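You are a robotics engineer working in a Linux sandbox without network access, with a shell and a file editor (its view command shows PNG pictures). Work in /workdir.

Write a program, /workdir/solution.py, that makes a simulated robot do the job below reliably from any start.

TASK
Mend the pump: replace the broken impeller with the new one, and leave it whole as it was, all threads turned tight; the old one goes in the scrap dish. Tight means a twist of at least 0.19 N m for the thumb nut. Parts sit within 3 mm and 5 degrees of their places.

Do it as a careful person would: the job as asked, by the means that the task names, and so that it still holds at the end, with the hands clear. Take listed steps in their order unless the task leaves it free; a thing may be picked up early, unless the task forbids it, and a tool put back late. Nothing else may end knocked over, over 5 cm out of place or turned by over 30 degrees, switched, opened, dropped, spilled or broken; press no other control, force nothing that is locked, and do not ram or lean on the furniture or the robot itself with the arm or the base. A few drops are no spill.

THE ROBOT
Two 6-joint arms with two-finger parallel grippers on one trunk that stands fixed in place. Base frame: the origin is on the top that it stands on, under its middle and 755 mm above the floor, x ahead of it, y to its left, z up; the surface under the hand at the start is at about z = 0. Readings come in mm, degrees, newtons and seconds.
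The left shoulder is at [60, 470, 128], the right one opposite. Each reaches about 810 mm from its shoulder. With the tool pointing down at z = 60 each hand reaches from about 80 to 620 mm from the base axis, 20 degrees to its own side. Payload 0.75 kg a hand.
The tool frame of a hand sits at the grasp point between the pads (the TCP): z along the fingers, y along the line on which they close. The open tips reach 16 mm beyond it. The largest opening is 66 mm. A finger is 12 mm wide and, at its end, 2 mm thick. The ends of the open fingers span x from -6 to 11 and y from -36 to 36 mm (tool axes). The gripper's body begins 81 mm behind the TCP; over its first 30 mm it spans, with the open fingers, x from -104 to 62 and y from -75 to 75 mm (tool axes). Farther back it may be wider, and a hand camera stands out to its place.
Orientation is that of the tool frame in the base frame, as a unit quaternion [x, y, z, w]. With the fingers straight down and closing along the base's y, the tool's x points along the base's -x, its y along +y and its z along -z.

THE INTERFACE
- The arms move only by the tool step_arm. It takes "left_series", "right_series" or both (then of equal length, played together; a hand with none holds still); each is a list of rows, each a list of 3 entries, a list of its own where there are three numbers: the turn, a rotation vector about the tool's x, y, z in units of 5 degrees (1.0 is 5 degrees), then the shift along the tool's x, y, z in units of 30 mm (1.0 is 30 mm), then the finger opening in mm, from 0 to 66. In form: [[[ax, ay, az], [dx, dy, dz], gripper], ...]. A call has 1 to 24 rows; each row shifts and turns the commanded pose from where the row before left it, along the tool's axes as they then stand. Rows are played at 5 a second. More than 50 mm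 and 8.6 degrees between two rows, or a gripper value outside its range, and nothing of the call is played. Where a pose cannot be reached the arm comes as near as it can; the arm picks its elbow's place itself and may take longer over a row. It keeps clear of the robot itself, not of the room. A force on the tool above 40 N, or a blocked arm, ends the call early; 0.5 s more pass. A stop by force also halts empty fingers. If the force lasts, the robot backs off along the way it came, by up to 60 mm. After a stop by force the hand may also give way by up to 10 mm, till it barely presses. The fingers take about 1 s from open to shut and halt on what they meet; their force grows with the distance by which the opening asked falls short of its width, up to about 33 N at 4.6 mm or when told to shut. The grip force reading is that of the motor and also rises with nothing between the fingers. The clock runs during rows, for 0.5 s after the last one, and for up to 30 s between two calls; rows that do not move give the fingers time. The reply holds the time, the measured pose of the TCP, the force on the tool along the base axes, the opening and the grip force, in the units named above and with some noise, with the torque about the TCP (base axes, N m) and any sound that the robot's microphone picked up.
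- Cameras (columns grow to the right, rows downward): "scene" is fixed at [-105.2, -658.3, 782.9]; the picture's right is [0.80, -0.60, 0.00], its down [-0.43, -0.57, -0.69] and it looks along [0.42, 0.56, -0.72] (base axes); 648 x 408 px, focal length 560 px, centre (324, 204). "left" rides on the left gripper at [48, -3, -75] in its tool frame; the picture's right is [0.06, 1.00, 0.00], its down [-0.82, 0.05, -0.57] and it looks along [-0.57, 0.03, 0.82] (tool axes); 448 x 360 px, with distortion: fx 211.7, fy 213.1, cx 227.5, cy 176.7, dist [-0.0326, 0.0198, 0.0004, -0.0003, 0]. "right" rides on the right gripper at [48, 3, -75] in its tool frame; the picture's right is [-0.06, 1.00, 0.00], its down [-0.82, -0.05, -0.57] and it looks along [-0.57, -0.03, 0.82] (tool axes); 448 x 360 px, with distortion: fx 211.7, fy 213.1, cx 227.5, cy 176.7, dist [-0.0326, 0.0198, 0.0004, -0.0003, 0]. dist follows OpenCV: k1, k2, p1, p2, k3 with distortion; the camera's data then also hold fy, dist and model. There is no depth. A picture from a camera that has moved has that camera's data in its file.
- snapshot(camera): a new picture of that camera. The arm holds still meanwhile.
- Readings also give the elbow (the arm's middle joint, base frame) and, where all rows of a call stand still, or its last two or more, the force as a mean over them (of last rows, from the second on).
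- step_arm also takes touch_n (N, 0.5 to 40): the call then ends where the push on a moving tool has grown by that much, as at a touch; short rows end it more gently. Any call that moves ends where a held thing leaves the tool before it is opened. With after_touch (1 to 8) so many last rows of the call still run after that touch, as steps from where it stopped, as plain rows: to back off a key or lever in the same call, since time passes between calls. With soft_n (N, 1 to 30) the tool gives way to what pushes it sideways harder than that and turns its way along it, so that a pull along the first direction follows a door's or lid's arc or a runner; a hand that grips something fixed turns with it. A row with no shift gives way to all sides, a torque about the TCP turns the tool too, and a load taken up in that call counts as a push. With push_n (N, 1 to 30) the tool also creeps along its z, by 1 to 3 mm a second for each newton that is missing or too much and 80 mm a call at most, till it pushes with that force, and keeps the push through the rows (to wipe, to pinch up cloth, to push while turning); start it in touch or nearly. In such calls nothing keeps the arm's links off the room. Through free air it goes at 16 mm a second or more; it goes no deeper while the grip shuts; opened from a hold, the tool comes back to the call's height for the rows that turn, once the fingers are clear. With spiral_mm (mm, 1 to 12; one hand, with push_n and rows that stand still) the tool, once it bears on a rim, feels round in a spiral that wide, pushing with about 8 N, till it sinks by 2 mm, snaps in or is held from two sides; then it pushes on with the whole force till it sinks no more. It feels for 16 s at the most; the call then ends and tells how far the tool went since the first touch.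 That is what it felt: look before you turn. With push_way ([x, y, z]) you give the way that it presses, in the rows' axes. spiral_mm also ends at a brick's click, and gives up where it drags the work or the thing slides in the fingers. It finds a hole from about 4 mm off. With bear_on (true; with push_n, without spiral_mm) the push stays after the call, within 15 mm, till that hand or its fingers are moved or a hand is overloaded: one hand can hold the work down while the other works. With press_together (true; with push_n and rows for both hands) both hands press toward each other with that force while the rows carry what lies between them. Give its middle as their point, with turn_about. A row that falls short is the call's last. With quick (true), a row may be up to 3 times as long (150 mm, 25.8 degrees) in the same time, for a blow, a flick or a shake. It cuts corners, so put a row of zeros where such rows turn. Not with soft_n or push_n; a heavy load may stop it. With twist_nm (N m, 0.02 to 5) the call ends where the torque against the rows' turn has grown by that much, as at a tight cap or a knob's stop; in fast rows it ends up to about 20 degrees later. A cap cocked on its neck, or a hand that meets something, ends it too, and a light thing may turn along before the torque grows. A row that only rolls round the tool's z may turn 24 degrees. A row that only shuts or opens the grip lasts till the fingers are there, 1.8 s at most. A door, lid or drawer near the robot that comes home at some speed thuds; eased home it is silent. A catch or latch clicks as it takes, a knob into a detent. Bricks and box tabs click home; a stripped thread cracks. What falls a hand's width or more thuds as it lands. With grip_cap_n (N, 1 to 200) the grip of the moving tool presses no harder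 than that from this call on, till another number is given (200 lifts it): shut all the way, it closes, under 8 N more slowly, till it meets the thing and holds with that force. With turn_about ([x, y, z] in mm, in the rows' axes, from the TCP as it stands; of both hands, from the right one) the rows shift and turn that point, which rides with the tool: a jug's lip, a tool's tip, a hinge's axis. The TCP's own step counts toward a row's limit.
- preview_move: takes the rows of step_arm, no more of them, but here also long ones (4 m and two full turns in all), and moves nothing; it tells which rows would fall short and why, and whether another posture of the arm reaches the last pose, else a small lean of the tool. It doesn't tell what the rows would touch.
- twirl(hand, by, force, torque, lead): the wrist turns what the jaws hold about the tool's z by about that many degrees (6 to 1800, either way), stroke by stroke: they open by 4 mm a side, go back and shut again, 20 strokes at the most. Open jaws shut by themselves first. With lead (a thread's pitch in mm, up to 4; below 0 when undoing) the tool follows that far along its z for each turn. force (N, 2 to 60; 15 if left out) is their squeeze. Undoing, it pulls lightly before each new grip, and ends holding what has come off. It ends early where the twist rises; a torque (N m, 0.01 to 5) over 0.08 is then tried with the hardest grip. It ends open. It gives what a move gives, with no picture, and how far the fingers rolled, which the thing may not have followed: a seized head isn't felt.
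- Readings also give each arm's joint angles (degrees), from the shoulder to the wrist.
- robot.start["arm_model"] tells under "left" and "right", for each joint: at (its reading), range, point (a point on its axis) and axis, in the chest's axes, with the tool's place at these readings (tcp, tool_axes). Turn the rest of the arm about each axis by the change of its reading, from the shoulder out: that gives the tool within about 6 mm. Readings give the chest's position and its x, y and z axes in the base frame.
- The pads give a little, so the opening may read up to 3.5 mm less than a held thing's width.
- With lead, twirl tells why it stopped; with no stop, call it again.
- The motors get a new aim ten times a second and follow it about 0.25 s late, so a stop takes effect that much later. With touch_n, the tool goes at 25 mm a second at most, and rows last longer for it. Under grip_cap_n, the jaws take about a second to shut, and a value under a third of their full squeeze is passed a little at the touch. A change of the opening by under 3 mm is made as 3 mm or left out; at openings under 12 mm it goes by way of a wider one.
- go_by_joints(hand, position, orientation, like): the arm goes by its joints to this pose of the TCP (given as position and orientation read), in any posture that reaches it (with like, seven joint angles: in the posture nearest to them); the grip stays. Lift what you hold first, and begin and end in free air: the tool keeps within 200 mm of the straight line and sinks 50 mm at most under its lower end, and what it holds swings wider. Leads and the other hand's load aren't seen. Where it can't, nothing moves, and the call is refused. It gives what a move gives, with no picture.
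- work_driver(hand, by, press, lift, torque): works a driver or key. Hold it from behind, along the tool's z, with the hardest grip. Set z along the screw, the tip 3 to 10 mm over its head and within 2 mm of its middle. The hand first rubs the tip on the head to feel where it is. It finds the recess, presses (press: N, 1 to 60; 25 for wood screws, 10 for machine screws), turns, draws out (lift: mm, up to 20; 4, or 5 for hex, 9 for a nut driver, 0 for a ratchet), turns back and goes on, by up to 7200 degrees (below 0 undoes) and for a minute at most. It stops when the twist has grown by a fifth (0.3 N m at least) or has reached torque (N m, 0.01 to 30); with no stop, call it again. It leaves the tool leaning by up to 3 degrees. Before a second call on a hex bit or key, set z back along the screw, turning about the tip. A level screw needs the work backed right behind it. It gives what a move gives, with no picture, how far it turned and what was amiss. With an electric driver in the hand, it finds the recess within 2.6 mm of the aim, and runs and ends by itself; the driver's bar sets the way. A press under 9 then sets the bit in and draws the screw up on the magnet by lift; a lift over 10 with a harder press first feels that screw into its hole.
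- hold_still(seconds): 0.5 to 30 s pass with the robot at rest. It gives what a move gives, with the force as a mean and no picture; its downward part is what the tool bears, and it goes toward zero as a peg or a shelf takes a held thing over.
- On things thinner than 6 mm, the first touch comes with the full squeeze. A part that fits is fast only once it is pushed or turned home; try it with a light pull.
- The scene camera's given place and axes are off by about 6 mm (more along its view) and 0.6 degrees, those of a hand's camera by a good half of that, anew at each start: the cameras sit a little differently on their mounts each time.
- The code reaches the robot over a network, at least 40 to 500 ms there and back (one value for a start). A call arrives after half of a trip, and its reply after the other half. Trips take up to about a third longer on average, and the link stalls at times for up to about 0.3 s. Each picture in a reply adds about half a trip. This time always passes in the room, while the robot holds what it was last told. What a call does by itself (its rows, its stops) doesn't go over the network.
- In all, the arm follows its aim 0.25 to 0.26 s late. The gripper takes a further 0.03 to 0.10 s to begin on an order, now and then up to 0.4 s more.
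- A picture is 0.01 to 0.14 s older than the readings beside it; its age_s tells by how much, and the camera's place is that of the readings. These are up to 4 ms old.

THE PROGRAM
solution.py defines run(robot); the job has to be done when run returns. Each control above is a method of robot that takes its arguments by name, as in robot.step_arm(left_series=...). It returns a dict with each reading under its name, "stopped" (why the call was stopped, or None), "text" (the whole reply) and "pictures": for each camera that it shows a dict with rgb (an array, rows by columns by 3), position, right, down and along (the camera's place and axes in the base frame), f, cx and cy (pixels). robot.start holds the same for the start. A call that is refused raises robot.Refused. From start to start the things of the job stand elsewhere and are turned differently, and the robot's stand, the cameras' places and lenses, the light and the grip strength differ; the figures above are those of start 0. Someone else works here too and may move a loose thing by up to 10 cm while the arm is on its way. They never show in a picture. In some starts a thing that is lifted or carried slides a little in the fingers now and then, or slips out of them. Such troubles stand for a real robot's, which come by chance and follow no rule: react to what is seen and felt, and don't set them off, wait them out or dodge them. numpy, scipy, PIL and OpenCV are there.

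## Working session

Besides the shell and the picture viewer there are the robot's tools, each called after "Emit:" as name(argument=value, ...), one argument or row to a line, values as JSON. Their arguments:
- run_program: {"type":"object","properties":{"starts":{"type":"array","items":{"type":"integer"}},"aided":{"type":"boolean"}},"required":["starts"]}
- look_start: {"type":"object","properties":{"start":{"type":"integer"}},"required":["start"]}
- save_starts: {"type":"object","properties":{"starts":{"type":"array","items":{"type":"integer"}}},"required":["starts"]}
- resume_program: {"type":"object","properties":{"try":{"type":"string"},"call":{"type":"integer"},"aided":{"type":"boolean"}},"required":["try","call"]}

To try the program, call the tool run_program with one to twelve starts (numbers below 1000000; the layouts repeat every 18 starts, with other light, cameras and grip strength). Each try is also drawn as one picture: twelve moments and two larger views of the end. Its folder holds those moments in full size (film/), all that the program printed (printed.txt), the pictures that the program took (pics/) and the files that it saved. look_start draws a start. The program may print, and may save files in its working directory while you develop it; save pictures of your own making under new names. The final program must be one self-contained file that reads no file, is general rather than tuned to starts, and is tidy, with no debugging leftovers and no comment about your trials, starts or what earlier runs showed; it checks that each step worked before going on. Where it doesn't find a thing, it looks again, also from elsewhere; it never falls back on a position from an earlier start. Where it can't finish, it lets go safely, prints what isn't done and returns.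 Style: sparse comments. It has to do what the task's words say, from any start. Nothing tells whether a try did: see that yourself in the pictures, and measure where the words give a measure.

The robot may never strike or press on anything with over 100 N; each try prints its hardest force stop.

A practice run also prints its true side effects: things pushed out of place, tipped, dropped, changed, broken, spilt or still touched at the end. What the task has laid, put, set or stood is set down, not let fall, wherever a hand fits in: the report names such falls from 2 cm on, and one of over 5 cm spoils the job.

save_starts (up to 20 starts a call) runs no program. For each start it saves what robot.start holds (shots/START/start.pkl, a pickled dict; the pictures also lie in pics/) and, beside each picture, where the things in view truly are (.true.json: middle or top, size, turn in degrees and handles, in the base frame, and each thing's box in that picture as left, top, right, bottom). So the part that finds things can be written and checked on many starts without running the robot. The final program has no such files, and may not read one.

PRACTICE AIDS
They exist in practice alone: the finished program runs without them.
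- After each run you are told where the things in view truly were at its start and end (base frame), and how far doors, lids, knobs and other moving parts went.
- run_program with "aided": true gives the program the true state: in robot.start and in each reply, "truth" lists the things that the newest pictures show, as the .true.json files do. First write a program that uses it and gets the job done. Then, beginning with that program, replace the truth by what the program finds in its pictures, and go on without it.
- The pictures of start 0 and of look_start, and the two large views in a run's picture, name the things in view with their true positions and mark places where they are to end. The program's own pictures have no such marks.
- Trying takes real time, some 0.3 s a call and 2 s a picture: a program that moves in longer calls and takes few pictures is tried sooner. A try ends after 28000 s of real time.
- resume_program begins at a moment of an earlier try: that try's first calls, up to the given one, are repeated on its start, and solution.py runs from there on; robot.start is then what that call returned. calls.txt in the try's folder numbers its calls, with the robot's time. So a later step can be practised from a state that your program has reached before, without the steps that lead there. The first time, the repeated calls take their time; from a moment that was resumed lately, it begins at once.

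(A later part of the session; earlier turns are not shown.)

```bash
cd /workdir/dev; cat src/a_math.py src/b_arm.py
```

```text
from contextlib import suppress
from copy import copy
from dataclasses import dataclass
from functools import cache, cached_property, partial
from itertools import combinations, product

import cv2
import numpy as np
from scipy import ndimage
from scipy.optimize import least_squares
from scipy.spatial.transform import Rotation

UP = np.array([0.0, 0.0, 1.0])
DOWN = np.diag([-1.0, 1.0, -1.0])


def rot(vector):
    return Rotation.from_rotvec(vector, degrees=True).as_matrix()


def rotvec(R):
    return Rotation.from_matrix(R).as_rotvec(degrees=True)


def rz(angle):
    return rot(UP * angle)


def frame(p=(0, 0, 0), R=np.eye(3)):
    T = np.eye(4)
    T[:3, :3], T[:3, 3] = R, p
    return T


def inv(T):
    return frame(-T[:3, :3].T @ T[:3, 3], T[:3, :3].T)


def apply(T, points):
    return np.asarray(points, float) @ T[:3, :3].T + T[:3, 3]


def shifted(T, by):
    return frame(T[:3, 3] + by, T[:3, :3])


def nudge(x):
    return frame(x[:3], rot(x[3:]))


def gap(A, B):
    """Shift (mm) and turn (degrees), along the outer axes, that lead from pose B to pose A."""
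    return np.r_[A[:3, 3] - B[:3, 3], rotvec(A[:3, :3] @ B[:3, :3].T)]


def bearing(v):
    return np.degrees(np.arctan2(v[1], v[0]))


def polar(radius, angle):
    return rz(angle)[:, 0] * radius


def wrap(angle, period=360.0):
    return (angle + period / 2) % period - period / 2


def unit(v):
    return v / (np.linalg.norm(v, axis=-1, keepdims=True) + 1e-9)


def tilt(T):
    return np.degrees(np.arccos(np.clip(T[2, 2], -1, 1)))


def upright(T):
    return tilt(T) < 20


def hand_pose(p, heading, lean=0.0):
    """Fingers down, the wrist leaning toward the heading that the camera looks to."""
    return frame(p, rz(heading) @ rot((0, lean, 0)) @ DOWN)
JOINTS = [0, 1, 3, 4, 5, 6]
SHOULDER = np.eye(6)[1]
RAIL = np.array([[0, -40, -100], [0, 40, -100]])


class Trouble(Exception):
    pass


class Arm:
    """One arm: its calibrated kinematics, and moves that take up the joints' friction."""

    def __init__(self, robot, side):
        self.robot, self.side = robot, side
        model = robot.start["arm_model"][side]
        self.zero = np.array(model["at"])[JOINTS]
        self.range = np.array(model["range"])[JOINTS]
        chest = frame(robot.start["chest position"], np.array(robot.start["chest axes"]).T)
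        self.points = apply(chest, np.array(model["point"])[JOINTS])
        self.axes = unit(np.array(model["axis"])[JOINTS] @ chest[:3, :3].T)
        self.flange = chest @ frame(model["tcp"], rot(rotvec(np.array(model["tool_axes"]).T)))
        self.twists = np.zeros((6, 4, 4))
        for W, axis, point in zip(self.twists, self.axes, self.points):
            W[:3, :3], W[:3, 3] = np.cross(np.eye(3), axis), np.cross(point, axis)
        self.shoulder = self.points[1]
        self.errors, self.snapped = np.zeros(11), False
        self.read(robot.start)
        self.opening, self.aim, self.adrift = 66, self.q + self.sag(self.q), True

    def links(self, q):
        a = np.radians(q - self.zero)[:, None, None]
        steps = np.eye(4) + np.sin(a) * self.twists + (1 - np.cos(a)) * self.twists @ self.twists
        for k in range(1, 6):
            steps[k] = steps[k - 1] @ steps[k]
        return steps

    def nominal(self, q):
        return self.links(q)[5] @ self.flange

    def jacobian(self, q):
        links = self.links(q)
        axes = np.einsum("kij,kj->ki", links[:, :3, :3], self.axes)
        points = np.einsum("kij,kj->ki", links[:, :3, :3], self.points) + links[:, :3, 3]
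        tcp = (links[5] @ self.flange)[:3, 3]
        return np.vstack([np.radians(np.cross(axes, tcp - points)).T, axes.T])

    def actual(self, q, errors=None):
        """The tool's true pose at joint readings q: joint offsets, base shift and droop."""
        e = self.errors if errors is None else errors
        offsets = e[:6].copy()
        offsets[1:3] += e[9:11] * (self.jacobian(q)[2, 1:3] / 6.0)
        return shifted(self.nominal(q + offsets), e[6:9])

    def solve(self, T, q, forward=None):
        """Joint readings near q that give pose T, or None."""
        forward, q = forward or self.actual, q.copy()
        for _ in range(40):
            miss = gap(T, forward(q))
            if np.abs(miss).max() < 0.005:
                return q
            J = self.jacobian(q)
            step = np.linalg.solve(J.T @ J + 1e-4 * np.eye(6), J.T @ miss)
            q += step * min(1.0, 20.0 / np.abs(step).max())
        return None

    def reach(self, q):
        return np.linalg.norm(apply(self.links(q)[3], self.points[4])[:2] - self.shoulder[:2])

    def sag(self, q):
        """Degrees that the joints give under the arm's weight."""
        return np.array([0.0, self.reach(q) / 310 - 0.3, 0.46, 0.0, 0.0, 0.0])

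    def slack(self, q):
        """Degrees that a joint's aim must lead it by to overcome its friction."""
        return np.array([0.16, self.reach(q) / 570 + 0.32, 0.47, 0.2, 0.24, 0.23])

    def command(self, aim):
        return self.nominal(aim - self.sag(aim))

    def swing(self, point):
        return bearing(point[:2] - self.shoulder[:2])

    def joints_for(self, T):
        side, swing = 1 if self.side == "right" else -1, self.swing(T[:3, 3])
        roll = wrap(swing - bearing(T[:2, 1]) + 90)
        q = self.solve(T, np.array([side * swing, 20.0, 75.0, 0.0, 85.0, side * roll]))
        if q is None:
            return None
        q[5] = wrap(q[5])
        inside = np.all(q > self.range[:, 0] + 2) and np.all(q < self.range[:, 1] - 2)
        clear = np.linalg.norm(apply(T, RAIL) - [*self.shoulder[:2], 60], axis=1).min() > 168
        return q if inside and clear and q[2] > 17 else None

    def reaches(self, *poses):
        return all(self.joints_for(T) is not None for T in poses)

    def read(self, reply):
        value = lambda name: np.array(reply[f"{self.side}_{name}"], float)
        pose = frame(value("position"), Rotation.from_quat(value("orientation")).as_matrix())
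        rough = value("joint angles")[JOINTS]
        exact = self.solve(pose, rough, self.nominal)
        self.q = rough if exact is None else exact
        self.force, self.torque = value("contact_force"), value("ft_torque")
        self.width, self.squeeze = float(value("grip_width")), float(value("gripper_force"))
        self.snapped |= "snap" in reply["text"].partition("heard:")[2]
        self.reply = reply

    @property
    def pose(self):
        return self.actual(self.q)

    @property
    def position(self):
        return self.pose[:3, 3]

    @property
    def twist(self):
        return -self.torque @ self.nominal(self.q)[:3, 2]

    @property
    def heading(self):
        return bearing(-self.pose[:2, 0])

    def play(self, aims, **options):
        """Plays joint aims as rows; returns why the call stopped, if it did."""
        rows = []
        for start, goal in zip([self.aim] + aims, aims):
            step = gap(self.command(goal), self.command(start))
            n = int(max(np.linalg.norm(step[:3]) / 45, np.linalg.norm(step[3:]) / 8.2)) + 1
            poses = [self.command(q) for q in np.linspace(start, goal, n + 1)]
            for before, after in zip(poses, poses[1:]):
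                step = gap(inv(before) @ after, np.eye(4))
                rows.append([(step[3:] / 5).round(6).tolist(), (step[:3] / 30).round(6).tolist(), float(self.opening)])
        return self.send(rows, aims[-1], **options)

    def send(self, rows, aim, **options):
        for first in range(0, len(rows), 24):
            self.read(self.robot.step_arm(**{f"{self.side}_series": rows[first:first + 24]}, **options))
            if self.reply["stopped"]:
                self.aim, self.adrift = self.q, True
                note(self, "STOP", self.reply["stopped"][:90])  #D
                return self.reply["stopped"]
        self.aim = aim
        return None

    def path(self, T, pace, turn, over):
        """Joint angles along the line to pose T, raised to the heights that over gives."""
        goal, start = self.joints_for(T), self.position
        if goal is None:
            raise Trouble("a place is out of reach")
        swing = np.abs(goal - self.q)[3:].max()
        n = int(np.ceil(max(np.linalg.norm(T[:3, 3] - start) / pace, swing / turn, 1)))
        line, rough = np.linspace(start, T[:3, 3], n + 1), np.linspace(self.q, goal, n + 1)
        if over:
            line[:, 2] = over(line)
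        steps = [self.solve(frame(p, self.actual(q)[:3, :3]), q) for p, q in zip(line, rough)]
        steps = [q if exact is None else exact for exact, q in zip(steps, rough)]
        rise = [steps[0]] * 3 if line[0, 2] > start[2] + 3 else []
        drop = [steps[-1], goal] if line[-1, 2] > T[2, 3] + 0.1 else []
        return rise + steps[1:] + drop

    def move(self, T, pace=25.0, turn=7.5, rest=1, over=None):
        steps = self.path(T, pace, turn, over)
        way, aims = np.zeros(6), []
        for before, q in zip([self.q] + steps, steps):
            way = np.clip(way + (q - before) / 0.15, -1, 1)
            aims.append(q + way * self.slack(q))
        return self.play(aims + aims[-1:] * rest)

    def rise(self, by, pace=10.0):
        return self.move(shifted(self.pose, UP * by), pace)

    def grip(self, opening):
        self.opening = opening
        self.play([self.aim])

    def relax(self):
        self.play([self.q])

    def push(self, force, **options):
        if not self.play([self.aim] * 6, push_n=force, **options):
            self.aim, self.adrift = self.nodded(self.q + SHOULDER * self.slack(self.q), force / 2), True

    def settle(self, T, within=0.7, height=1.5, tries=8):
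        """Nudges the joints that stick short of pose T, the stiff ones only where it must."""
        scale, extra = np.array([within, within, height, 1.0, 1.0, 1.0]), np.zeros(6)
        for k in range(tries):
            miss = gap(T, self.pose) / scale
            if max(np.hypot(*miss[:2]), *np.abs(miss[2:])) < 1:
                break
            stiff = 0.5 if np.abs(miss[2:5]).max() > 1 else 30.0
            cost = np.diag([3.0, stiff, stiff, 0.7, 0.7, 0.3])
            step = np.linalg.lstsq(np.vstack([self.jacobian(self.q) / scale[:, None], cost]), np.r_[miss, np.zeros(6)])[0]
            way, before = np.clip(step / 0.08, -1, 1), self.q
            extra *= extra * way > 0
            self.play([self.q + 1.1 * step + way * (self.slack(self.q) - 0.09) + extra] * 2)
            stuck = way * (self.q - before) < 0.4 * np.abs(step)
            extra = np.clip(extra + stuck * way * (0.04 + 0.15 * self.slack(self.q)), -0.6, 0.6)
        self.tally = getattr(self, "tally", []) + [k]  #D
        if k > 5: note(self, "settled", k, gap(T, self.pose))  #D

    def nodded(self, q, down):
        """The joints with the shoulder alone turned so that the tool sinks this far."""
        return q - SHOULDER * down / self.jacobian(q)[2, 1]

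    def dip(self, z):
        """Lowers the tool to this height by the shoulder alone, which keeps it from straying sideways."""
        start, down = self.q + SHOULDER * self.slack(self.q), self.position[2] - z
        self.play([self.nodded(start, part) for part in np.linspace(0, down, max(int(down / 1.5), 0) + 2)] + [self.nodded(start, down)])

    def sink(self, T):
        """Lowers the tool to pose T and on till it stalls; returns how high above T that is."""
        if self.position[2] > T[2, 3] + 8:
            self.move(shifted(T, UP * 4), pace=5)
        for depth in (0, 3, 6, 9):
            before = self.position[2]
            self.move(shifted(T, -UP * depth), pace=2)
            if before - self.position[2] < 1.8 and self.position[2] > T[2, 3] - depth + 2:
                break
        note(self, "sunk", depth, gap(self.pose, T))  #D
        return self.position[2] - T[2, 3]

    def roll(self, angle, step=23.5, **options):
        """Turns the last joint alone, to this reading."""
        n = int(abs(angle - self.aim[5]) / step) + 1
        rows = [[[0, 0, float(angle - self.aim[5]) / n / 5], [0, 0, 0], float(self.opening)]] * n
        return self.send(rows, np.r_[self.aim[:5], angle], **options)

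    def reset(self):
        """In free air, commands the present pose outright, so that the command is known again."""
        aim, T = self.q, self.command(self.q)
        self.read(self.robot.go_by_joints(hand=self.side, position=T[:3, 3].tolist(), like=list(self.reply[f"{self.side}_joint angles"]),
                                          orientation=Rotation.from_matrix(T[:3, :3]).as_quat().tolist()))
        self.aim, self.adrift = aim, False
```

```bash
cd /workdir/dev; cat src/c_vision.py src/d_parts.py
```

```text
TABLE, BLACK, WHITE, BRASS, STEEL, YELLOW, HOLE, BLUE, RED, PLATE, TRAY, TAN = range(12)
COLOURS = np.array([[150, 85, 50], [50, 47, 45], [195, 190, 178], [175, 125, 35], [150, 148, 142],
                    [190, 150, 30], [60, 50, 40], [35, 60, 140], [170, 45, 30], [200, 200, 200],
                    [120, 155, 180], [130, 95, 55]], float)
FINGER = np.array([[8.4, 0.2, 17.5], [-1.4, -0.2, 16.0], [-18.4, 4.7, -30.0], [17.3, 23.0, -30.0]])


class Solid:
    """An upright cylinder (size is a radius) or box (size is a pair of half widths) of a part."""

    def __init__(self, size, low, high, colour, edges="", at=np.eye(4)):
        self.size, self.low, self.high = size, low, high
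        self.colour, self.edges, self.at = colour, edges, at
        self.round = np.isscalar(size)

    def moved(self, T):
        return Solid(self.size, self.low, self.high, self.colour, self.edges, T @ self.at)

    def depth(self, rays):
        """Where rays from the origin enter it."""
        eye = -self.at[:3, :3].T @ self.at[:3, 3]
        d = rays @ self.at[:3, :3]
        d = np.where(np.abs(d) < 1e-9, 1e-9, d)
        ends = [(np.array([[self.low], [self.high]]) - eye[2]) / d[:, 2]]
        if self.round:
            a, b = d[:, 0] ** 2 + d[:, 1] ** 2, d[:, :2] @ eye[:2]
            root = np.sqrt(np.maximum(b * b - a * (eye[:2] @ eye[:2] - self.size ** 2), 0))
            ends.append(np.array([-b - root, -b + root]) / a)
        else:
            ends += [(np.array([[-h], [h]]) - eye[k]) / d[:, k] for k, h in enumerate(self.size)]
        enter, leave = np.min(ends, 1).max(0), np.max(ends, 1).min(0)
        return np.where((enter < leave) & (enter > 0), enter, np.inf)

    def outline(self, step, edges):
        """Points and tangents on its top (t), bottom (b) and side (s) edges, seen from the origin."""
        eye = -self.at[:3, :3].T @ self.at[:3, 3]
        step *= np.linalg.norm(eye - UP * self.high)
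        levels = [z for z, key in ((self.low, "b"), (self.high, "t")) if key in edges]
        points, tangents, lines = [np.zeros((0, 3))], [np.zeros((0, 3))], []
        if self.round:
            a = np.linspace(0, 2 * np.pi, int(np.clip(6.3 * self.size / step, 12, 160)), endpoint=False)
            for z in levels:
                points.append(np.c_[np.cos(a), np.sin(a), 0 * a] * self.size + UP * z)
                tangents.append(np.c_[-np.sin(a), np.cos(a), 0 * a])
            half = np.degrees(np.arccos(min(1.0, self.size / np.hypot(*eye[:2]))))
            corners = [polar(self.size, bearing(eye) + s * half) for s in (-1, 1) if half > 10]
        else:
            corners = np.array([[-1, -1, 0], [1, -1, 0], [1, 1, 0], [-1, 1, 0]]) * [*self.size, 0]
            lines = [(corners[k - 1] + UP * z, corners[k] + UP * z) for k in range(4) for z in levels]
        if "s" in edges:
            lines += [(c + UP * self.low, c + UP * self.high) for c in corners]
        for a, b in lines:
            seen = np.linalg.norm(np.cross(b - a, unit((a + b) / 2 - eye)))
            n = int(np.clip(seen / step, 1, 80))
            points.append(a + (np.arange(n)[:, None] + 0.5) / n * (b - a))
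            tangents.append(np.tile(unit(b - a), (n, 1)))
        return apply(self.at, np.vstack(points)), np.vstack(tangents) @ self.at[:3, :3].T


def placed(solids, T):
    return [solid.moved(T) for solid in solids]


def cast(solids, rays, backdrop=TABLE):
    depths = np.array([solid.depth(rays) for solid in solids] + [np.full(len(rays), 1e6)])
    return depths.min(0), np.array([s.colour for s in solids] + [backdrop])[depths.argmin(0)]


def tone(rgb):
    """Brightness and two colour contrasts, on a log scale."""
    r, g, b = np.moveaxis(np.log(rgb + 20.0), -1, 0)
    return np.stack([(r + g + b) / 6, r - b, 2 * g - r - b], -1)


def ramp(x, none, full):
    return np.clip((x - none) / (full - none), 0, 1)


def likeness(rgb):
    """How much each pixel looks like each colour, from 0 to 1."""
    rgb = cv2.GaussianBlur(rgb, (0, 0), 0.7)
    _, warm, green = np.moveaxis(tone(rgb), -1, 0)
    hue, chroma, light = np.degrees(np.arctan2(green, warm)), np.hypot(warm, green), rgb.max(2)
    table = ramp(hue, -28, -22) * ramp(hue, 8, 3) * ramp(chroma, 0.2, 0.3)
    wood = np.median(np.r_[hue[table > 0.5], np.full(5000, -9.0)])
    return {TABLE: table,
            BLACK: ramp(light, 180, 110) * ramp(chroma, 0.45, 0.3),
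            WHITE: ramp(light, 80, 120) * ramp(chroma, 0.6, 0.4) * ramp(warm, -0.08, 0.02),
            BRASS: ramp(hue, 10, 18) * ramp(hue, 80, 65) * ramp(chroma, 0.35, 0.6),
            TAN: ramp(hue - wood, 3, 11) * ramp(hue, 35, 25) * ramp(chroma, 0.3, 0.45),
            RED: ramp(hue, -20, -27) * ramp(green, -0.2, -0.35) * (warm > 0),
            BLUE: ramp(warm, -0.25, -0.55),
            TRAY: ramp(warm, 0.02, -0.06) * ramp(light, 45, 65)}


class View:
    """A picture with its camera."""

    def __init__(self, picture):
        self.rgb = np.asarray(picture["rgb"], np.float32)
        axes = np.column_stack([picture["right"], picture["down"], picture["along"]])
        self.stated = frame(picture["position"], rot(rotvec(axes)))
        self.pose = self.stated
        self.focal = np.array([picture["f"], picture.get("fy", picture["f"])])
        self.centre = np.array([picture["cx"], picture["cy"]]) - 0.5
        self.lens = picture.get("dist", np.zeros(5))
        self.size = np.array(self.rgb.shape[1::-1])
        self.hidden = np.zeros(self.rgb.shape[:2], bool)

    @cached_property
    def grain(self):
        """Each pixel's edge as a complex number: twice its direction, and its clearness from 0 to 1."""
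        image = np.log(self.rgb + 20)
        slope = ndimage.gaussian_filter(image, (0.8, 0.8, 0), (0, 1, 0)) + 1j * ndimage.gaussian_filter(image, (0.8, 0.8, 0), (1, 0, 0))
        return (slope ** 2).sum(2) / ((np.abs(slope) ** 2).sum(2) + 0.01)

    @cached_property
    def likeness(self):
        return likeness(self.rgb)

    def plan(self, colour, cells, z=0.0):
        """The likeness to a colour at a map's cells on a level; NaN where they aren't seen."""
        points = apply(inv(self.pose), cells + UP * z)
        pixels = self.pixels(points)
        seen = self.shows(pixels) & (points[..., 2] > 0.55 * np.linalg.norm(points, axis=-1))
        return np.where(seen, self.sample(pixels, self.likeness[colour])[..., 0], np.nan)

    def backdrop(self, pose, radius):
        """The colour that prevails around a place."""
        ring = np.array([pose[:3, 3] + polar(radius + 5, angle) for angle in range(0, 360, 15)])
        return max((TABLE, TRAY, RED, BLACK, WHITE), key=lambda colour: np.nansum(self.plan(colour, ring)))

    def distort(self, xy):
        k1, k2, p1, p2, k3 = self.lens
        x, y = xy[..., 0], xy[..., 1]
        r = np.minimum(x * x + y * y, 3.0)
        gain = 1 + r * (k1 + r * (k2 + r * k3))
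        return np.stack([x * gain + 2 * p1 * x * y + p2 * (r + 2 * x * x),
                         y * gain + 2 * p2 * x * y + p1 * (r + 2 * y * y)], -1)

    def pixels(self, points):
        """Projects points given in the camera's frame."""
        return self.distort(points[..., :2] / np.maximum(points[..., 2:], 1.0)) * self.focal + self.centre

    def project(self, points):
        return self.pixels(apply(inv(self.pose), points))

    def rays(self, pixels):
        seen = (np.asarray(pixels, float) - self.centre) / self.focal
        xy = seen
        for _ in range(5):
            xy = xy + seen - self.distort(xy)
        return np.concatenate([xy, np.ones_like(xy[..., :1])], -1)

    def on_level(self, pixels, z):
        d = self.rays(pixels) @ self.pose[:3, :3].T
        return self.pose[:3, 3] + d * (z - self.pose[2, 3]) / np.minimum(d[..., 2:], -0.02)

    def sample(self, pixels, image=None):
        image = np.atleast_3d(self.rgb if image is None else image)
        where = [pixels[..., 1], pixels[..., 0]]
        return np.stack([ndimage.map_coordinates(image[..., k], where, order=1, mode="nearest")
                         for k in range(image.shape[2])], -1)

    def inside(self, pixels, border=4):
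        return np.all((pixels > border) & (pixels < self.size - 1 - border), -1)

    def shows(self, pixels):
        x, y = np.moveaxis(np.clip(pixels, 0, self.size - 1).astype(int), -1, 0)
        return self.inside(pixels) & ~self.hidden[y, x]

    def hide_fingers(self, mount, width, margin=3):
        front, inner, heel, outer = FINGER
        heel, shoulder = inner + 1.6 * (heel - inner), front + 0.75 * (outer - front)
        corners = np.array([front, inner, heel, heel + [0, 90, 0], shoulder + [0, 90, 0], shoulder, front])
        rim = np.vstack([np.linspace(a, b, 8) for a, b in zip(corners, corners[1:])]) + [0, width / 2, 0]
        mask = np.zeros(self.rgb.shape[:2], np.uint8)
        for side in (-1, 1):
            cv2.fillPoly(mask, [self.pixels(apply(inv(mount), rim * [1, side, 1])).round().astype(np.int32)], 1)
        self.hidden = ndimage.binary_dilation(mask, iterations=margin)

    def behind(self, solids, level):
        """This view without the pixels in which the solids stand out above a level."""
        view, rays = copy(self), self.rays(np.indices(self.size).T.reshape(-1, 2))
        depth = cast(placed(solids, inv(self.pose)), rays)[0]
        covered = (depth < 1e5) & (apply(self.pose, rays * depth[:, None])[:, 2] > level)
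        view.hidden = self.hidden | ndimage.binary_dilation(covered.reshape(self.hidden.shape), iterations=3)
        return view

    def find_edges(self, pixels, normals, before, after, reach):
        """Looks along the normals for the step between two colours: places and weights."""
        offsets = np.arange(-reach - 3, reach + 3.01, 0.5)
        line = pixels[:, None] + offsets[:, None] * normals[:, None]
        along = normals[:, None, ::-1] * [-0.9, 0.9]
        colour = (self.sample(line - along) + self.sample(line) + self.sample(line + along)) / 3
        level = np.einsum("nkc,nc->nk", tone(colour), unit(tone(COLOURS[after]) - tone(COLOURS[before])))
        rise = level[:, 8:-4] - level[:, 4:-8]
        rows = np.arange(len(pixels))
        index = (rise * np.exp(-0.6 * (offsets[6:-6] / reach) ** 2)).argmax(1)
        strength, index = rise[rows, index], index + 6
        for _ in range(2):
            window = colour[rows[:, None], np.clip(index[:, None] + np.arange(-4, 5), 0, len(offsets) - 1)]
            step = window[:, -1] - window[:, 0]
            slope = np.maximum(np.einsum("nkc,nc->nk", np.diff(window, axis=1), unit(step)), 0) ** 2
            offset = offsets[index] + slope @ (np.arange(8) / 2 - 1.75) / (slope.sum(1) + 1e-9)
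            index = np.clip(np.round(2 * (offset - offsets[0])).astype(int), 0, len(offsets) - 1)
        weight = np.clip((strength - 0.03) / 0.1, 0, 1) * np.clip(np.linalg.norm(step, axis=1) / 30, 0, 1)
        return pixels + offset[:, None] * normals, weight

    def normals(self, points, tangents):
        return unit(self.pixels(points + 0.1 * tangents) - self.pixels(points))[:, ::-1] * [1, -1]

    def contour(self, solids, around, backdrop, clear=2.5):
        """Visible edge points of solids in the camera's frame, with the colours on either side."""
        points, tangents = map(np.vstack, zip(*[s.outline(2.2 / self.focal[0], s.edges) for s in solids if s.edges]))
        keep = (points[:, 2] > 20) & self.shows(self.pixels(points))
        points, tangents = points[keep], tangents[keep]
        scene = solids + around
        keep = cast(scene, points / points[:, 2:])[0] > points[:, 2] - 0.5
        points, normals = points[keep], self.normals(points[keep], tangents[keep])
        probes = self.pixels(points) + np.array([-clear, -0.3, 0.3, clear])[:, None, None] * normals
        far, before, after, beyond = cast(scene, self.rays(probes).reshape(-1, 3), backdrop)[1].reshape(4, -1)
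        keep = (far == before) & (after == beyond) & (COLOURS[before] != COLOURS[after]).any(1)
        return points[keep], normals[keep], before[keep], after[keep]


class Fit:
    """Moves a part's pose, within a spread, till its outline lies on the edges in the views."""

    def __init__(self, views, solids, guess, spread, around=(), backdrop=TABLE, reaches=(8, 5, 3, 2, 2), clear=2.5):
        self.pose, self.score, self.count, self.marks = guess, 0.0, 0, []
        self.information = np.zeros((6, 6))
        prior = np.diag(1 / np.array(spread, float) ** 2)
        for reach in reaches:
            self.marks = []
            for view in views:
                T = inv(view.pose) @ self.pose
                points, normals, before, after = view.contour(
                    placed(solids, T), placed(around, inv(view.pose)), backdrop, clear)
                if len(points):
                    found, weight = view.find_edges(view.pixels(points), normals, before, after, reach)
                    self.marks.append((view, apply(inv(T), points), normals, found, weight))
            if not self.marks:
                return
            weight = np.concatenate([mark[4] for mark in self.marks])
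            for _ in range(4):
                misses = self.misses(self.pose)
                J = np.column_stack([(self.misses(self.pose @ nudge(0.02 * e)) - misses) / 0.02 for e in np.eye(6)])
                w = weight / (1 + (4 * misses / reach) ** 2) / (0.4 * reach) ** 2
                self.information = J.T @ (w[:, None] * J)
                away = gap(inv(guess) @ self.pose, np.eye(4))
                self.pose = self.pose @ nudge(-np.linalg.solve(self.information + prior, J.T @ (w * misses) + prior @ away))
        self.good = weight * (np.abs(self.misses(self.pose)) < 1.0)
        self.count, self.score = self.good.sum(), self.good.mean()

    def misses(self, pose):
        return np.concatenate([((view.project(apply(pose, points)) - found) * normals).sum(1)
                               for view, points, normals, found, _ in self.marks])


def grid(centre, radius, step):
    span = np.arange(-radius, radius + step / 2, step)
    return np.stack(np.meshgrid(centre[0] + span, centre[1] + span, [0.0], indexing="ij"), -1)[:, :, 0]


def search(views, marks, guess, radius, turn=0.0, count=3):
    """The places within radius and turn of a guess where the marks' colours match best."""
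    step, margin = 2.0 if radius < 100 else 3.0, 48
    cells = grid(guess[:3, 3], radius + margin * step, step)
    plans = {}
    for colour, z in {(colour, point[2]) for colour, point, _ in marks}:
        seen = np.array([view.plan(colour, cells, guess[2, 3] + z) for view in views])
        mean = np.nan_to_num(seen[0], nan=0.3) if len(views) == 1 else np.nansum(seen, 0) / np.maximum(np.isfinite(seen).sum(0), 2)
        plans[colour, z] = ndimage.gaussian_filter(mean, 0.8)
    yaws = bearing(guess[:2, 0]) + np.arange(-turn, turn + 1, 5.0)
    cells = cells[margin:-margin, margin:-margin]
    scores = np.zeros((len(yaws), len(cells), len(cells)), np.float32)
    for score, R in zip(scores, map(rz, yaws)):
        for colour, point, weight in marks:
            i, j = margin + np.round(R @ point / step).astype(int)[:2]
            score += weight * plans[colour, point[2]][i:i + len(cells), j:j + len(cells)]
    scores /= sum(weight for *_, weight in marks if weight > 0)
    found = []
    for _ in range(count):
        k, i, j = np.unravel_index(scores.argmax(), scores.shape)
        found.append((float(scores[k, i, j]), frame(cells[i, j] + UP * guess[2, 3], rz(yaws[k]))))
        near = np.linalg.norm(cells - cells[i, j], axis=-1) < 15
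        scores[(np.abs(wrap(yaws - yaws[k])) < 30)[:, None, None] & near] = -1
    return found


def finger_outline(view, mount):
    """Points on the fingers' outline in the tool's frame, and their outward normals in the picture."""
    front, inner, heel, outer = FINGER + [0, view.width / 2, 0]
    points, tangents = [], []
    for side in (-1, 1):
        for a, b, first, last, n in ((front, inner, 0.2, 0.8, 8), (inner, heel, 0.05, 0.95, 24), (outer, front, 0.4, 0.92, 16)):
            points.append((a + np.linspace(first, last, n)[:, None] * (b - a)) * [1, side, 1])
            tangents.append(np.tile(unit(a - b) * [side, 1, side], (n, 1)))
    points = np.vstack(points)
    return points, view.normals(apply(inv(mount), points), np.vstack(tangents) @ mount[:3, :3])
STUD_ANGLES = (0, 115, -115)
STUDS = [polar(52, angle) for angle in STUD_ANGLES]
FLANGE_Z, SHAFT_TOP, STUD_TOP, PUMP_TOP, TRAY_Z, DISH_Z = 56.0, 84.0, 103.0, 124.0, 6.0, 4.0


def spots(colour, radius, z, weight, count=6, centre=np.zeros(3)):
    """Marks on a circle where a colour is (or, with a weight under 0, is not) to be seen."""
    return [(colour, centre + polar(radius, 360 * (k + 0.5) / count) + UP * z, weight / count) for k in range(count)]


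@dataclass(eq=False)
class Part:
    """A part's shape (mm, from the middle of its foot), its seat in the pump and how it is gripped."""
    name: str
    solids: list
    marks: list
    seat: np.ndarray
    radius: float
    height: float
    grip: tuple
    width: float
    opening: float
    period: float = 0.0
    phase: float = 0.0
    waist: float = 0.0
    rests: tuple = (0,)
    steady: float = 25.0

    @property
    def span(self):
        return min(2 * self.radius + 14, 66)

    def attitudes(self, yaw):
        """The ways in which it can come to rest."""
        level = [rz(yaw + turn) @ rot((0, slant, 0)) for slant in (0, 180) for turn in range(0, 90, 10 if self.period == 90 else 90)]
        return level + [rz(turn) @ rot((0, slant, 0)) @ rz(45) for slant in self.rests[1:-1] for turn in range(0, 360, 15)]

    def waist_height(self, R):
        """How high the waist is when the part rests in this attitude."""
        return max(s.size * np.hypot(*R[:2, 2]) + (self.waist - z) * R[2, 2] for s in self.solids if s.round for z in (s.low, s.high))


def impeller(colour):
    vanes = [Solid((21, 1.2), 2.7, 16.5, colour, "ts", frame(R=rz(angle))) for angle in (0, 90)]
    return [Solid(21, 0, 2.7, colour, "t"), Solid(7, 2.7, 20, colour), Solid(3.4, -0.01, 20.01, HOLE, "tb")] + vanes


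def housing():
    outlet = frame((0, 0, 20.5), rot((0, -90, 0)))
    solids = [Solid(32, 0, 40, WHITE, "tbs"), Solid(15, 40, 68, WHITE, "t"), Solid(16.2, 40, 63, WHITE),
              Solid(11, 67.99, 68.01, HOLE, "t"), Solid(10.5, 20, 53, WHITE, "s", outlet), Solid(11.7, 53, 64, WHITE, "", outlet)]
    for angle, stud in zip(STUD_ANGLES, STUDS):
        solids += [Solid(9, 2, 40, WHITE, "ts", frame(stud)), Solid((10, 2), 4, 36, WHITE, "", frame(0.7 * stud, rz(angle)))]
    return solids


MOTOR = [Solid((68, 75), 0, 6, PLATE, "t"), Solid(63, 50, FLANGE_Z, BLACK, "tbs"), Solid(45, 6, 50, BLACK),
         Solid((21, 36), 6, 44, YELLOW, at=frame((-41, 0, 0))), Solid(27.5, FLANGE_Z, 58.6, RED, "tb")]
MOTOR += [Solid(3, FLANGE_Z, STUD_TOP - 7, BLACK, at=frame(stud)) for stud in STUDS]
MOTOR += [Solid(3, STUD_TOP - 7, STUD_TOP, STEEL, "s", frame(stud)) for stud in STUDS]

DISH = [Solid((65, 5), 0, 30, RED, at=frame((0, y, 0))) for y in (-45, 45)]
DISH += [Solid((5, 50), 0, 30, RED, at=frame((x, 0, 0))) for x in (-60, 60)]

HOUSING = Part("housing", housing(),
               spots(WHITE, 24, 40, 2, 10) + spots(WHITE, 13, 68, 1) + spots(WHITE, 44, 40, -1.5, 6)
               + spots(WHITE, 4, 30, 0.5, 3, polar(52, 180)) + sum((spots(WHITE, 6, 40, 0.7, 4, stud) for stud in STUDS), []),
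               frame(UP * FLANGE_Z), radius=64, height=68, grip=(2.5, 66), width=29, opening=50, period=360)
NUTS = [Part("thumb nut", [Solid(12.6, 5.6, 16, BRASS, "tb"), Solid(8, 0, 5.6, BRASS), Solid(3.35, -0.01, 16.01, HOLE, "tb")],
             spots(BRASS, 8, 16, 1, 8) + spots(BRASS, 21, 16, -0.6, 8),
             frame(stud + UP * 96), radius=13, height=16, grip=(0, 22), width=22, opening=36, period=45, phase=22.5,
             waist=10.8, rests=(0, 50, 90, 180)) for stud in STUDS]
CAP = Part("shaft cap", [Solid(8, 0, 12.7, BLUE, "tbs"), Solid(6.7, 12.7, 14, BLUE, "t"), Solid(3.2, -0.01, 8, HOLE)],
           spots(BLUE, 4, 14, 1) + spots(BLUE, 15, 14, -0.6, 8),
           frame(UP * 76), radius=8, height=14, grip=(2.5, 19), width=15, opening=30, waist=7, rests=(0, 90, 180))
OLD = Part("broken impeller", impeller(TAN), spots(TAN, 14, 5, 1, 12) + spots(TAN, 29, 5, -0.8, 12),
           frame(UP * FLANGE_Z), radius=21, height=20, grip=(2.5, 23.5), width=15, opening=36, period=90, phase=45,
           waist=1.4, rests=(0, 112, 129, 180), steady=45)
NEW = Part("new impeller", impeller(WHITE), spots(WHITE, 14, 5, 1, 12) + spots(WHITE, 30, 5, -0.8, 12),
           frame(UP * FLANGE_Z), radius=21, height=20, grip=(2.5, 23), width=40, opening=56, period=90,
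           waist=1.4, rests=(0, 112, 180), steady=45)


def pump_solids(fitted):
    return MOTOR + [solid.moved(part.seat) for part in fitted for solid in part.solids if solid.round or part is HOUSING]


def pump_marks(fitted):
    marks = spots(BLACK, 45, FLANGE_Z, 1.5, 6)
    marks += [(WHITE, np.array([x, y, 6.0]), 0.2) for x in (-61, 61) for y in (-68, 68)]
    if HOUSING not in fitted:
        return marks + spots(RED, 26, 59, 4, 16) + spots(RED, 15, 59, -2) + spots(RED, 38, 59, -2)
    for part in (HOUSING, *NUTS):
        if part in fitted:
            marks += [(colour, apply(part.seat, point), weight) for colour, point, weight in part.marks
                      if part is not HOUSING or np.hypot(*point[:2]) < 45 or point[2] < 40]
    return marks


def align_vanes(view, pose):
    """Turns an impeller's pose to where its vanes show as ridges."""
    angles = np.arange(0.0, 360.0, 1.5)
    turns = np.array([rz(angle) for angle in angles])
    strips = np.array([[[r, side, 16.5] for r in np.arange(9.0, 19.0)] for side in (-2.2, 0.0, 2.2)])
    pixels = view.project(apply(pose, np.einsum("aij,skj->aski", turns, strips)))
    before, on, after = np.moveaxis(tone(view.sample(pixels))[..., 0], 1, 0)
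    ridge = np.clip(on - np.maximum(before, after), 0, 0.05) * view.shows(pixels[:, 1])
    score = ndimage.gaussian_filter1d(ridge.sum(1).reshape(4, -1).sum(0), 2, mode="wrap")
    return pose @ frame(R=rz(wrap(angles[score.argmax()], 90)))


def recognise(views, part, places, attitudes, axis=np.zeros(3)):
    """Ranks attitudes by how well the part's edges run along the pictures' grain, and by a likely axis."""
    ranked, middle = [], places.mean(0)
    for R in attitudes:
        waist, scores = middle + UP * part.waist_height(R), np.zeros(len(places))
        pose = frame(waist - part.waist * R[:, 2], R)
        for view in views:
            solids = placed(part.solids, inv(view.pose) @ pose)
            points, tangents = map(np.vstack, zip(*[s.outline((1 if s.colour == HOLE else 2) / view.focal[0], "tbs")
                                                    for s in solids if s.high - s.low > 2]))
            keep = (cast(solids, points / points[:, 2:])[0] > points[:, 2] - 0.3) & view.shows(view.pixels(points))
            normals = view.normals(points[keep], tangents[keep]) @ [1, 1j]
            pixels = view.pixels(points[keep]) + (view.project(waist + places - middle) - view.project(waist))[:, None]
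            x, y = np.moveaxis(np.clip(pixels.round(), 0, view.size - 1).astype(int), -1, 0)
            scores += (view.grain[y, x] @ normals.conj() ** 2).real - 0.2 * len(normals)
        ranked.append((float(scores.max()) / len(views) + 7 * (R[:, 2] @ axis > 0.8), shifted(pose, places[scores.argmax()] - middle)))
    return sorted(ranked, key=lambda entry: -entry[0])
```

```bash
cd /workdir/dev; cat src/e_hand.py src/g_run.py; cat rec.py main1.py main2.py
```

```text
CELL = 5.0
CELLS = grid((300, -150), 600, CELL)
EMPTY, FLATS, PINCH = 7.0, 22.85, np.array([3.5, 0.0, 12.0])


def cells_from(pose):
    return np.linalg.norm(CELLS[..., :2] - pose[:2, 3], axis=-1)


def largest_patch(mask):
    labels, count = ndimage.label(ndimage.binary_fill_holes(mask))
    return (labels == ndimage.sum(mask, labels, np.arange(count + 1)).argmax()) & (labels > 0)


@cache
def envelope(opening):
    """Points of the fingers and the gripper's body, in the tool's frame."""
    body = np.mgrid[-108:67:6, -84:85:6, -186:-77:18].reshape(3, -1).T
    points = [body[np.abs(body[:, :2]).min(1) <= 42]]
    for z in range(17, -80, -6):
        back, front, thick = (np.interp(z, (-81, -30, 17), sizes) for sizes in ((-40, -19, -2), (30, 18, 9), (42, 23, 3)))
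        points.append(list(product(np.linspace(back, front, 5), np.outer((-1, 1), opening / 2 + np.linspace(0, thick, 4)).flat, [z])))
    return np.vstack(points)


def clash(T, opening, relief):
    """How deep the hand at this pose dips into a map of heights."""
    points = apply(T, envelope(opening))
    heights = ndimage.map_coordinates(relief, ((points - CELLS[0, 0])[:, :2] / CELL).T, order=1, mode="nearest")
    return max(0.0, (heights - points[:, 2]).max())


def pinch_pose(point, heading, lean):
    return hand_pose(point, heading, lean) @ frame(-PINCH)


def drawn_back(T):
    return shifted(T @ frame(-UP * 45), UP * 10)


class Hand(Arm):
    """An arm with its camera and its load; it calibrates itself on what it sees."""

    def __init__(self, robot, side):
        super().__init__(robot, side)
        self.stated_mount = inv(self.nominal(self.q)) @ View(robot.start["pictures"][side]).stated
        self.mount = self.likely_mount = self.stated_mount
        self.mount_spread, self.sightings = np.array([4, 4, 6, 0.4, 0.4, 0.4]), []
        self.load, self.held, self.lost = None, None, None
        self.floor, self.far_edge = None, None

    def send(self, rows, aim, **options):
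        stopped = super().send(rows, aim, **options)
        if self.load and self.width < EMPTY:
            self.lost, self.load = self.load, None
            raise Trouble(f"the {self.lost.name} slipped out")
        return stopped

    def load_solids(self):
        return placed(self.load.solids, self.pose @ self.held) if self.load else []

    def grip_pose(self, part, pose, heading):
        ahead, height = part.grip
        return hand_pose(pose[:3, 3] + polar(ahead, heading) + UP * height, heading)

    def take(self, part, pose, anyhow=False):
        """Shuts on a part that lies at this pose; the pads centre it and set it square."""
        if part.period < 90 and upright(pose):
            pose = frame(pose[:3, 3], rz(self.heading - part.phase))
        held, opening = inv(self.pose) @ pose, self.opening
        self.grip(0)
        if part not in NUTS or np.abs(held[:3, 3] - [0, 0, 22]).max() > 2: note(self, "take", part.name, held[:3, 3])  #D
        if not (self.width > EMPTY if anyhow else -3 < self.width - part.width < 4):
            self.grip(opening)
            return False
        square = rot(np.degrees(np.cross(held[:3, 2], held[:3, 2] * [1, 0, 1])))
        self.load, self.held = part, frame(held[:3, 3] * [1, 0, 1], square @ held[:3, :3])
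        return True

    def take_flats(self, nut, pose):
        """Shuts on a nut's flats; a grip on its corners is wider, and would let it roll aside."""
        for turn in (15, 15, 22.5, 15, 15):
            if not self.take(nut, pose):
                return False
            if self.width < FLATS:
                return True
            note(self, "corners")  #D
            self.release(32)
            self.roll(self.q[5] - np.copysign(turn, self.q[5]))
        return self.take(nut, pose)

    def centre(self, nut):
        """Grips a nut anew across the first grip, which brings it onto the wrist's axis."""
        pose = self.pose @ self.held
        self.release(nut.opening)
        self.roll(self.q[5] - np.copysign(90, self.q[5]))
        if not self.take_flats(nut, pose):
            raise Trouble("the thumb nut couldn't be gripped again")

    def release(self, opening):
        self.load = None
        self.relax()
        self.grip(opening)

    def check_load(self, view, around):
        """Measures where the load sits between the fingers."""
        part, tool = self.load, self.actual(view.q)
        yaw = 3.0 if part.period >= 90 else 0.01
        spread = (0.05, 0.5, 1) if part in NUTS else (1, 0.5, 0.1)
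        fit = Fit([view], part.solids, tool @ self.held, (*spread, 0.1, 0.3, yaw), around, reaches=(4, 3, 2, 2))
        free = Fit([view], part.solids, tool @ self.held, (4, 1, 4, 1, 5, yaw), around)
        note(self, "in hand", part.name, *[x for f in (fit, free) for x in (round(f.count), f.score, gap(inv(tool) @ f.pose, self.held).round(1))])  #D
        if free.count > 1.2 * fit.count:
            fit = free
        if fit.score > 0.4:
            self.held = inv(tool) @ fit.pose

    def look(self):
        view = View(self.robot.snapshot(camera=self.side)["pictures"][self.side])
        q = self.solve(view.stated @ inv(self.stated_mount), self.q, self.nominal)
        view.q, view.width = self.q if q is None else q, self.width
        return self.locate(view)

    def locate(self, view):
        view.pose = self.actual(view.q) @ self.mount
        view.hide_fingers(self.mount, view.width)
        return view

    def fit_mount(self, views):
        """Refines where the camera sits from the fingers' outline, if that is clear and agrees with the rest."""
        x = np.zeros(6)
        for reach in (6, 4, 3, 2):
            marks = []
            for view in views:
                mount = self.mount @ nudge(x)
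                points, normals = finger_outline(view, mount)
                colours = np.ones(len(points), int)
                found, weight = view.find_edges(view.pixels(apply(inv(mount), points)), normals, BLACK * colours, WHITE * colours, reach)
                marks.append((view, points, normals, found, np.sqrt(weight) * view.inside(found)))

            def misses(x):
                back = inv(self.mount @ nudge(x))
                return np.concatenate([((view.pixels(apply(back, points)) - found) * normals).sum(1) * weight
                                       for view, points, normals, found, weight in marks] + [x / [2, 2, 2, 0.15, 0.15, 0.15]])

            x = least_squares(misses, x, loss="cauchy", f_scale=reach / 4).x
        note(self, "fingers", np.mean(np.abs(misses(x)) < 1), x, gap(self.mount, self.stated_mount))  #D
        if np.mean(np.abs(misses(x)) < 1) > 0.8 and np.linalg.norm(x[:3]) < 5:
            self.likely_mount, self.mount_spread = self.mount @ nudge(x), np.array([1, 1, 0.5, 0.3, 0.3, 0.3])

    def map_floor(self, views, landmark):
        """Marks how far each cell lies inside (or, under 0, outside) the bare table and the tray."""
        table = np.array([self.locate(view).plan(TABLE, CELLS) for view in views])
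        tray = np.array([view.plan(TRAY, CELLS, 16) for view in views])
        self.floor = {}
        for colour, bare in ((TABLE, (table > 0.5).any(0)), (TRAY, np.nansum(tray, 0) > 0.5 * np.isfinite(tray).sum(0))):
            bare = ndimage.binary_opening(ndimage.binary_closing(bare), iterations=3)
            bare = largest_patch(bare & (CELLS[..., 0] > 100)) if colour == TRAY else bare
            self.floor[colour] = CELL * (ndimage.distance_transform_edt(bare) - ndimage.distance_transform_edt(~bare))
        self.far_edge = np.max(CELLS[self.floor[TRAY] > 0, 0] + 10, initial=landmark[0, 3] + 70)

    def on_floor(self, pose):
        cell = np.unravel_index(cells_from(pose).argmin(), CELLS.shape[:2])
        return max(inside[cell] for inside in self.floor.values()) > -20

    def sight(self, view, fit, centre):
        """Keeps a sighting of the fixed landmark."""
        about = np.eye(6)
        about[:3, 3:] = np.radians(np.cross(np.eye(3), -np.asarray(centre, float)))
        covariance = about @ np.linalg.inv(fit.information + 1e-3 * np.eye(6)) @ about.T
        covariance += np.diag([0.15, 0.15, 0.15, 0.05, 0.05, 0.05]) ** 2
        whiten = np.linalg.cholesky(np.linalg.inv(covariance)).T
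        self.sightings.append((view.q, inv(view.pose) @ fit.pose @ frame(centre), frame(centre), whiten))

    def calibrate(self, landmark, level):
        """Fits the arm's errors, the camera's mount and the landmark's place to the sightings."""
        def unpack(x):
            return x[:11], self.likely_mount @ nudge(x[11:17]), frame((x[17], x[18], level), rz(x[19]))

        def misses(x):
            errors, mount, place = unpack(x)
            out = [errors / [2, 1.5, 1.5, 4, 4, 4, 8, 8, 1.5, 0.5, 0.5], x[11:17] / self.mount_spread]
            for q, seen, centre, whiten in self.sightings:
                out.append(whiten @ gap(inv(place @ centre) @ self.actual(q, errors) @ mount @ seen, np.eye(4)))
            return np.concatenate(out)

        x = np.r_[self.errors, gap(inv(self.likely_mount) @ self.mount, np.eye(4)), landmark[:2, 3], bearing(landmark[:2, 0])]
        result = least_squares(misses, x, loss="soft_l1", f_scale=2.0, max_nfev=15)
        self.errors, self.mount, landmark = unpack(result.x)
        self.residual = result.fun  #D
        return landmark


def attempt(job, step, tries):
    """Runs a step till it works; says whether it did."""
    for _ in range(tries):
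        try:
            step()
            return True
        except (Trouble, job.right.robot.Refused) as trouble:
            print(f"Trouble: {trouble}")
            note(job.right, "TROUBLE", trouble)  #D
        with suppress(Trouble, job.right.robot.Refused):
            job.recover()
    return False


def run(robot):
    job = Job(robot)
    left = job.steps()
    while left and attempt(job, left[0][1], 5):
        left.pop(0)
    attempt(job, job.withdraw, 3)
    print("Not done: " + "; ".join(name for name, _ in left) if left else "The pump is mended.")
import re, pickle, traceback, time, builtins
np.set_printoptions(precision=2, suppress=True, linewidth=300, legacy='1.25')
class Rec:
    def __init__(s, robot):
        s._r=robot; s.start=robot.start; s.Refused=robot.Refused; s.log=[('start',{},dict(robot.start))]; s.base=0
    def __getattr__(s,name):
        f=getattr(s._r,name)
        def g(**kw):
            r=f(**kw); s.log.append((name,kw,dict(r))); return r
        return g
    def dump(s):
        pickle.dump(s.log,open('rec.pkl','wb'))
    def n(s): return s.base+len(s.log)-1
def log(*a):
    open('log.txt','a').write(re.sub(r' +',' ',' '.join(str(x) for x in a)).replace('[ ','[').replace(' ]',']').replace('-0. ','0 ').replace('0. ','0 ')+'\n')
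def note(h,*a):
    log(h.robot.n(),round(h.reply['time']),h.side[0],*[round(x,2) if isinstance(x,float) else x for x in a],f'|Fz {h.force[2]:.0f} Tz {h.torque[2]} w {h.width}')
def words(h):
    return ' | '.join(l for l in h.reply['text'].split('\n') if l and not l.startswith(('left_','right_','chest','time')))[:300]
def things(h,names=('nut','motor','housing','cap','impeller'),scene=False):
    if 'truth' not in h.robot.start: return ''
    r=h.robot.snapshot(camera='scene' if scene else h.side)
    return '; '.join([' '.join(str(x) for x in (t['name'].split()[-1][:3],*[round(c) for c in t['centre']],round(t['yaw']),t['tilt'])) for t in r['truth'] if 'centre' in t and any(n in t['name'] for n in names)])
class Keeper(pickle.Pickler):
    def persistent_id(s,o):
        if isinstance(o,Rec): return 'robot'
        if isinstance(o,Part): return [k for k,p in enumerate([OLD,NEW,CAP,HOUSING,*NUTS]) if p is o][0]
        if isinstance(o,type) and o.__name__ in ('Job','Hand','View'): return o.__name__
class Loader(pickle.Unpickler):
    def persistent_load(s,k):
        return s.robot if k=='robot' else [OLD,NEW,CAP,HOUSING,*NUTS][k] if isinstance(k,int) else globals()[k]
def keep(job,k):
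    robot=job.right.robot
    Keeper(open(f'{k}.ck','wb')).dump((robot.n(),job)); log('=== CHECKPOINT',k,'call',robot.n(),'time',max(job.right.reply['time'],job.left.reply['time']),job.steps()[k][0] if k<len(job.steps()) else 'end')
def back(robot,path):
    l=Loader(open('/workdir/runs/'+path+'.ck','rb')); l.robot=robot; n,job=l.load(); robot.base=n
    return job
def rank(R):
    seen=[];out=[]
    for sc,P in R:
        r=round(tilt(P)); y=round(bearing(P[:2,2 if r%180 else 0]))
        if not any(r==r2 and (abs(wrap(y-y2))<60 or r%180==0) for y2,r2 in seen): seen.append((y,r)); out.append(f'{sc:.0f}:{r}/{y}')
    return ' '.join(out[:3])+f' at {R[0][1][:3,3].round(1)}'
def run(robot):
    robot=Rec(robot)
    try:
        job=back(robot,FROM) if FROM else Job(robot); first=int(FROM.split('/')[1]) if FROM else 0
        for k,(name,step) in enumerate(job.steps()):
            if first<=k<UPTO:
                keep(job,k)
                if not attempt(job,step,4): log('GAVE UP',name); break
        else:
            keep(job,min(UPTO,k+1)); log('DONE')
        attempt(job,job.withdraw,3); log('tally',np.bincount(job.right.tally))
    except Exception:
        log(traceback.format_exc()); print('failed')
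    finally:
        robot.dump()
def run(robot):
    robot=Rec(robot); rng=np.random.default_rng(int(abs(robot.start['right_position'][0])*10)+UPTO); due=[0]
    plain=Hand.send
    def send(self,rows,aim,**o):
        if self.load and len(rows)>3 and not o and self.load not in job.fitted and due[0]>0 and np.abs(np.array([r[1] for r in rows])).sum()>.3:
            due[0]-=len(rows)
            if due[0]<=0:
                k=len(rows)+due[0]-1; w=min(self.width+14,66.); z=[[0,0,0],[0,0,0]]
                Arm.send(self,rows[:k]+[[r[0],r[1],w] for r in rows[k:k+2]]+[z+[w],z+[0.]],aim); self.aim,self.adrift=self.q,True
                self.lost,self.load=self.load,None; raise Trouble(f'the {self.lost.name} was DROPPED')
        return plain(self,rows,aim,**o)
    Hand.send=send
    try:
        job=back(robot,FROM) if FROM else Job(robot); first=int(FROM.split('/')[1]) if FROM else 0
        for k,(name,step) in enumerate(job.steps()):
            if first<=k:
                keep(job,k); due[0]=int(rng.integers(3,34)) if rng.random()<PDROP else 0
                if not attempt(job,step,4): log('GAVE UP',name); break
        else:
            keep(job,k+1); log('DONE')
        due[0]=0; attempt(job,job.withdraw,3)
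    except Exception:
        log(traceback.format_exc()); print('failed')
    finally:
        robot.dump()
PDROP=0.25
```

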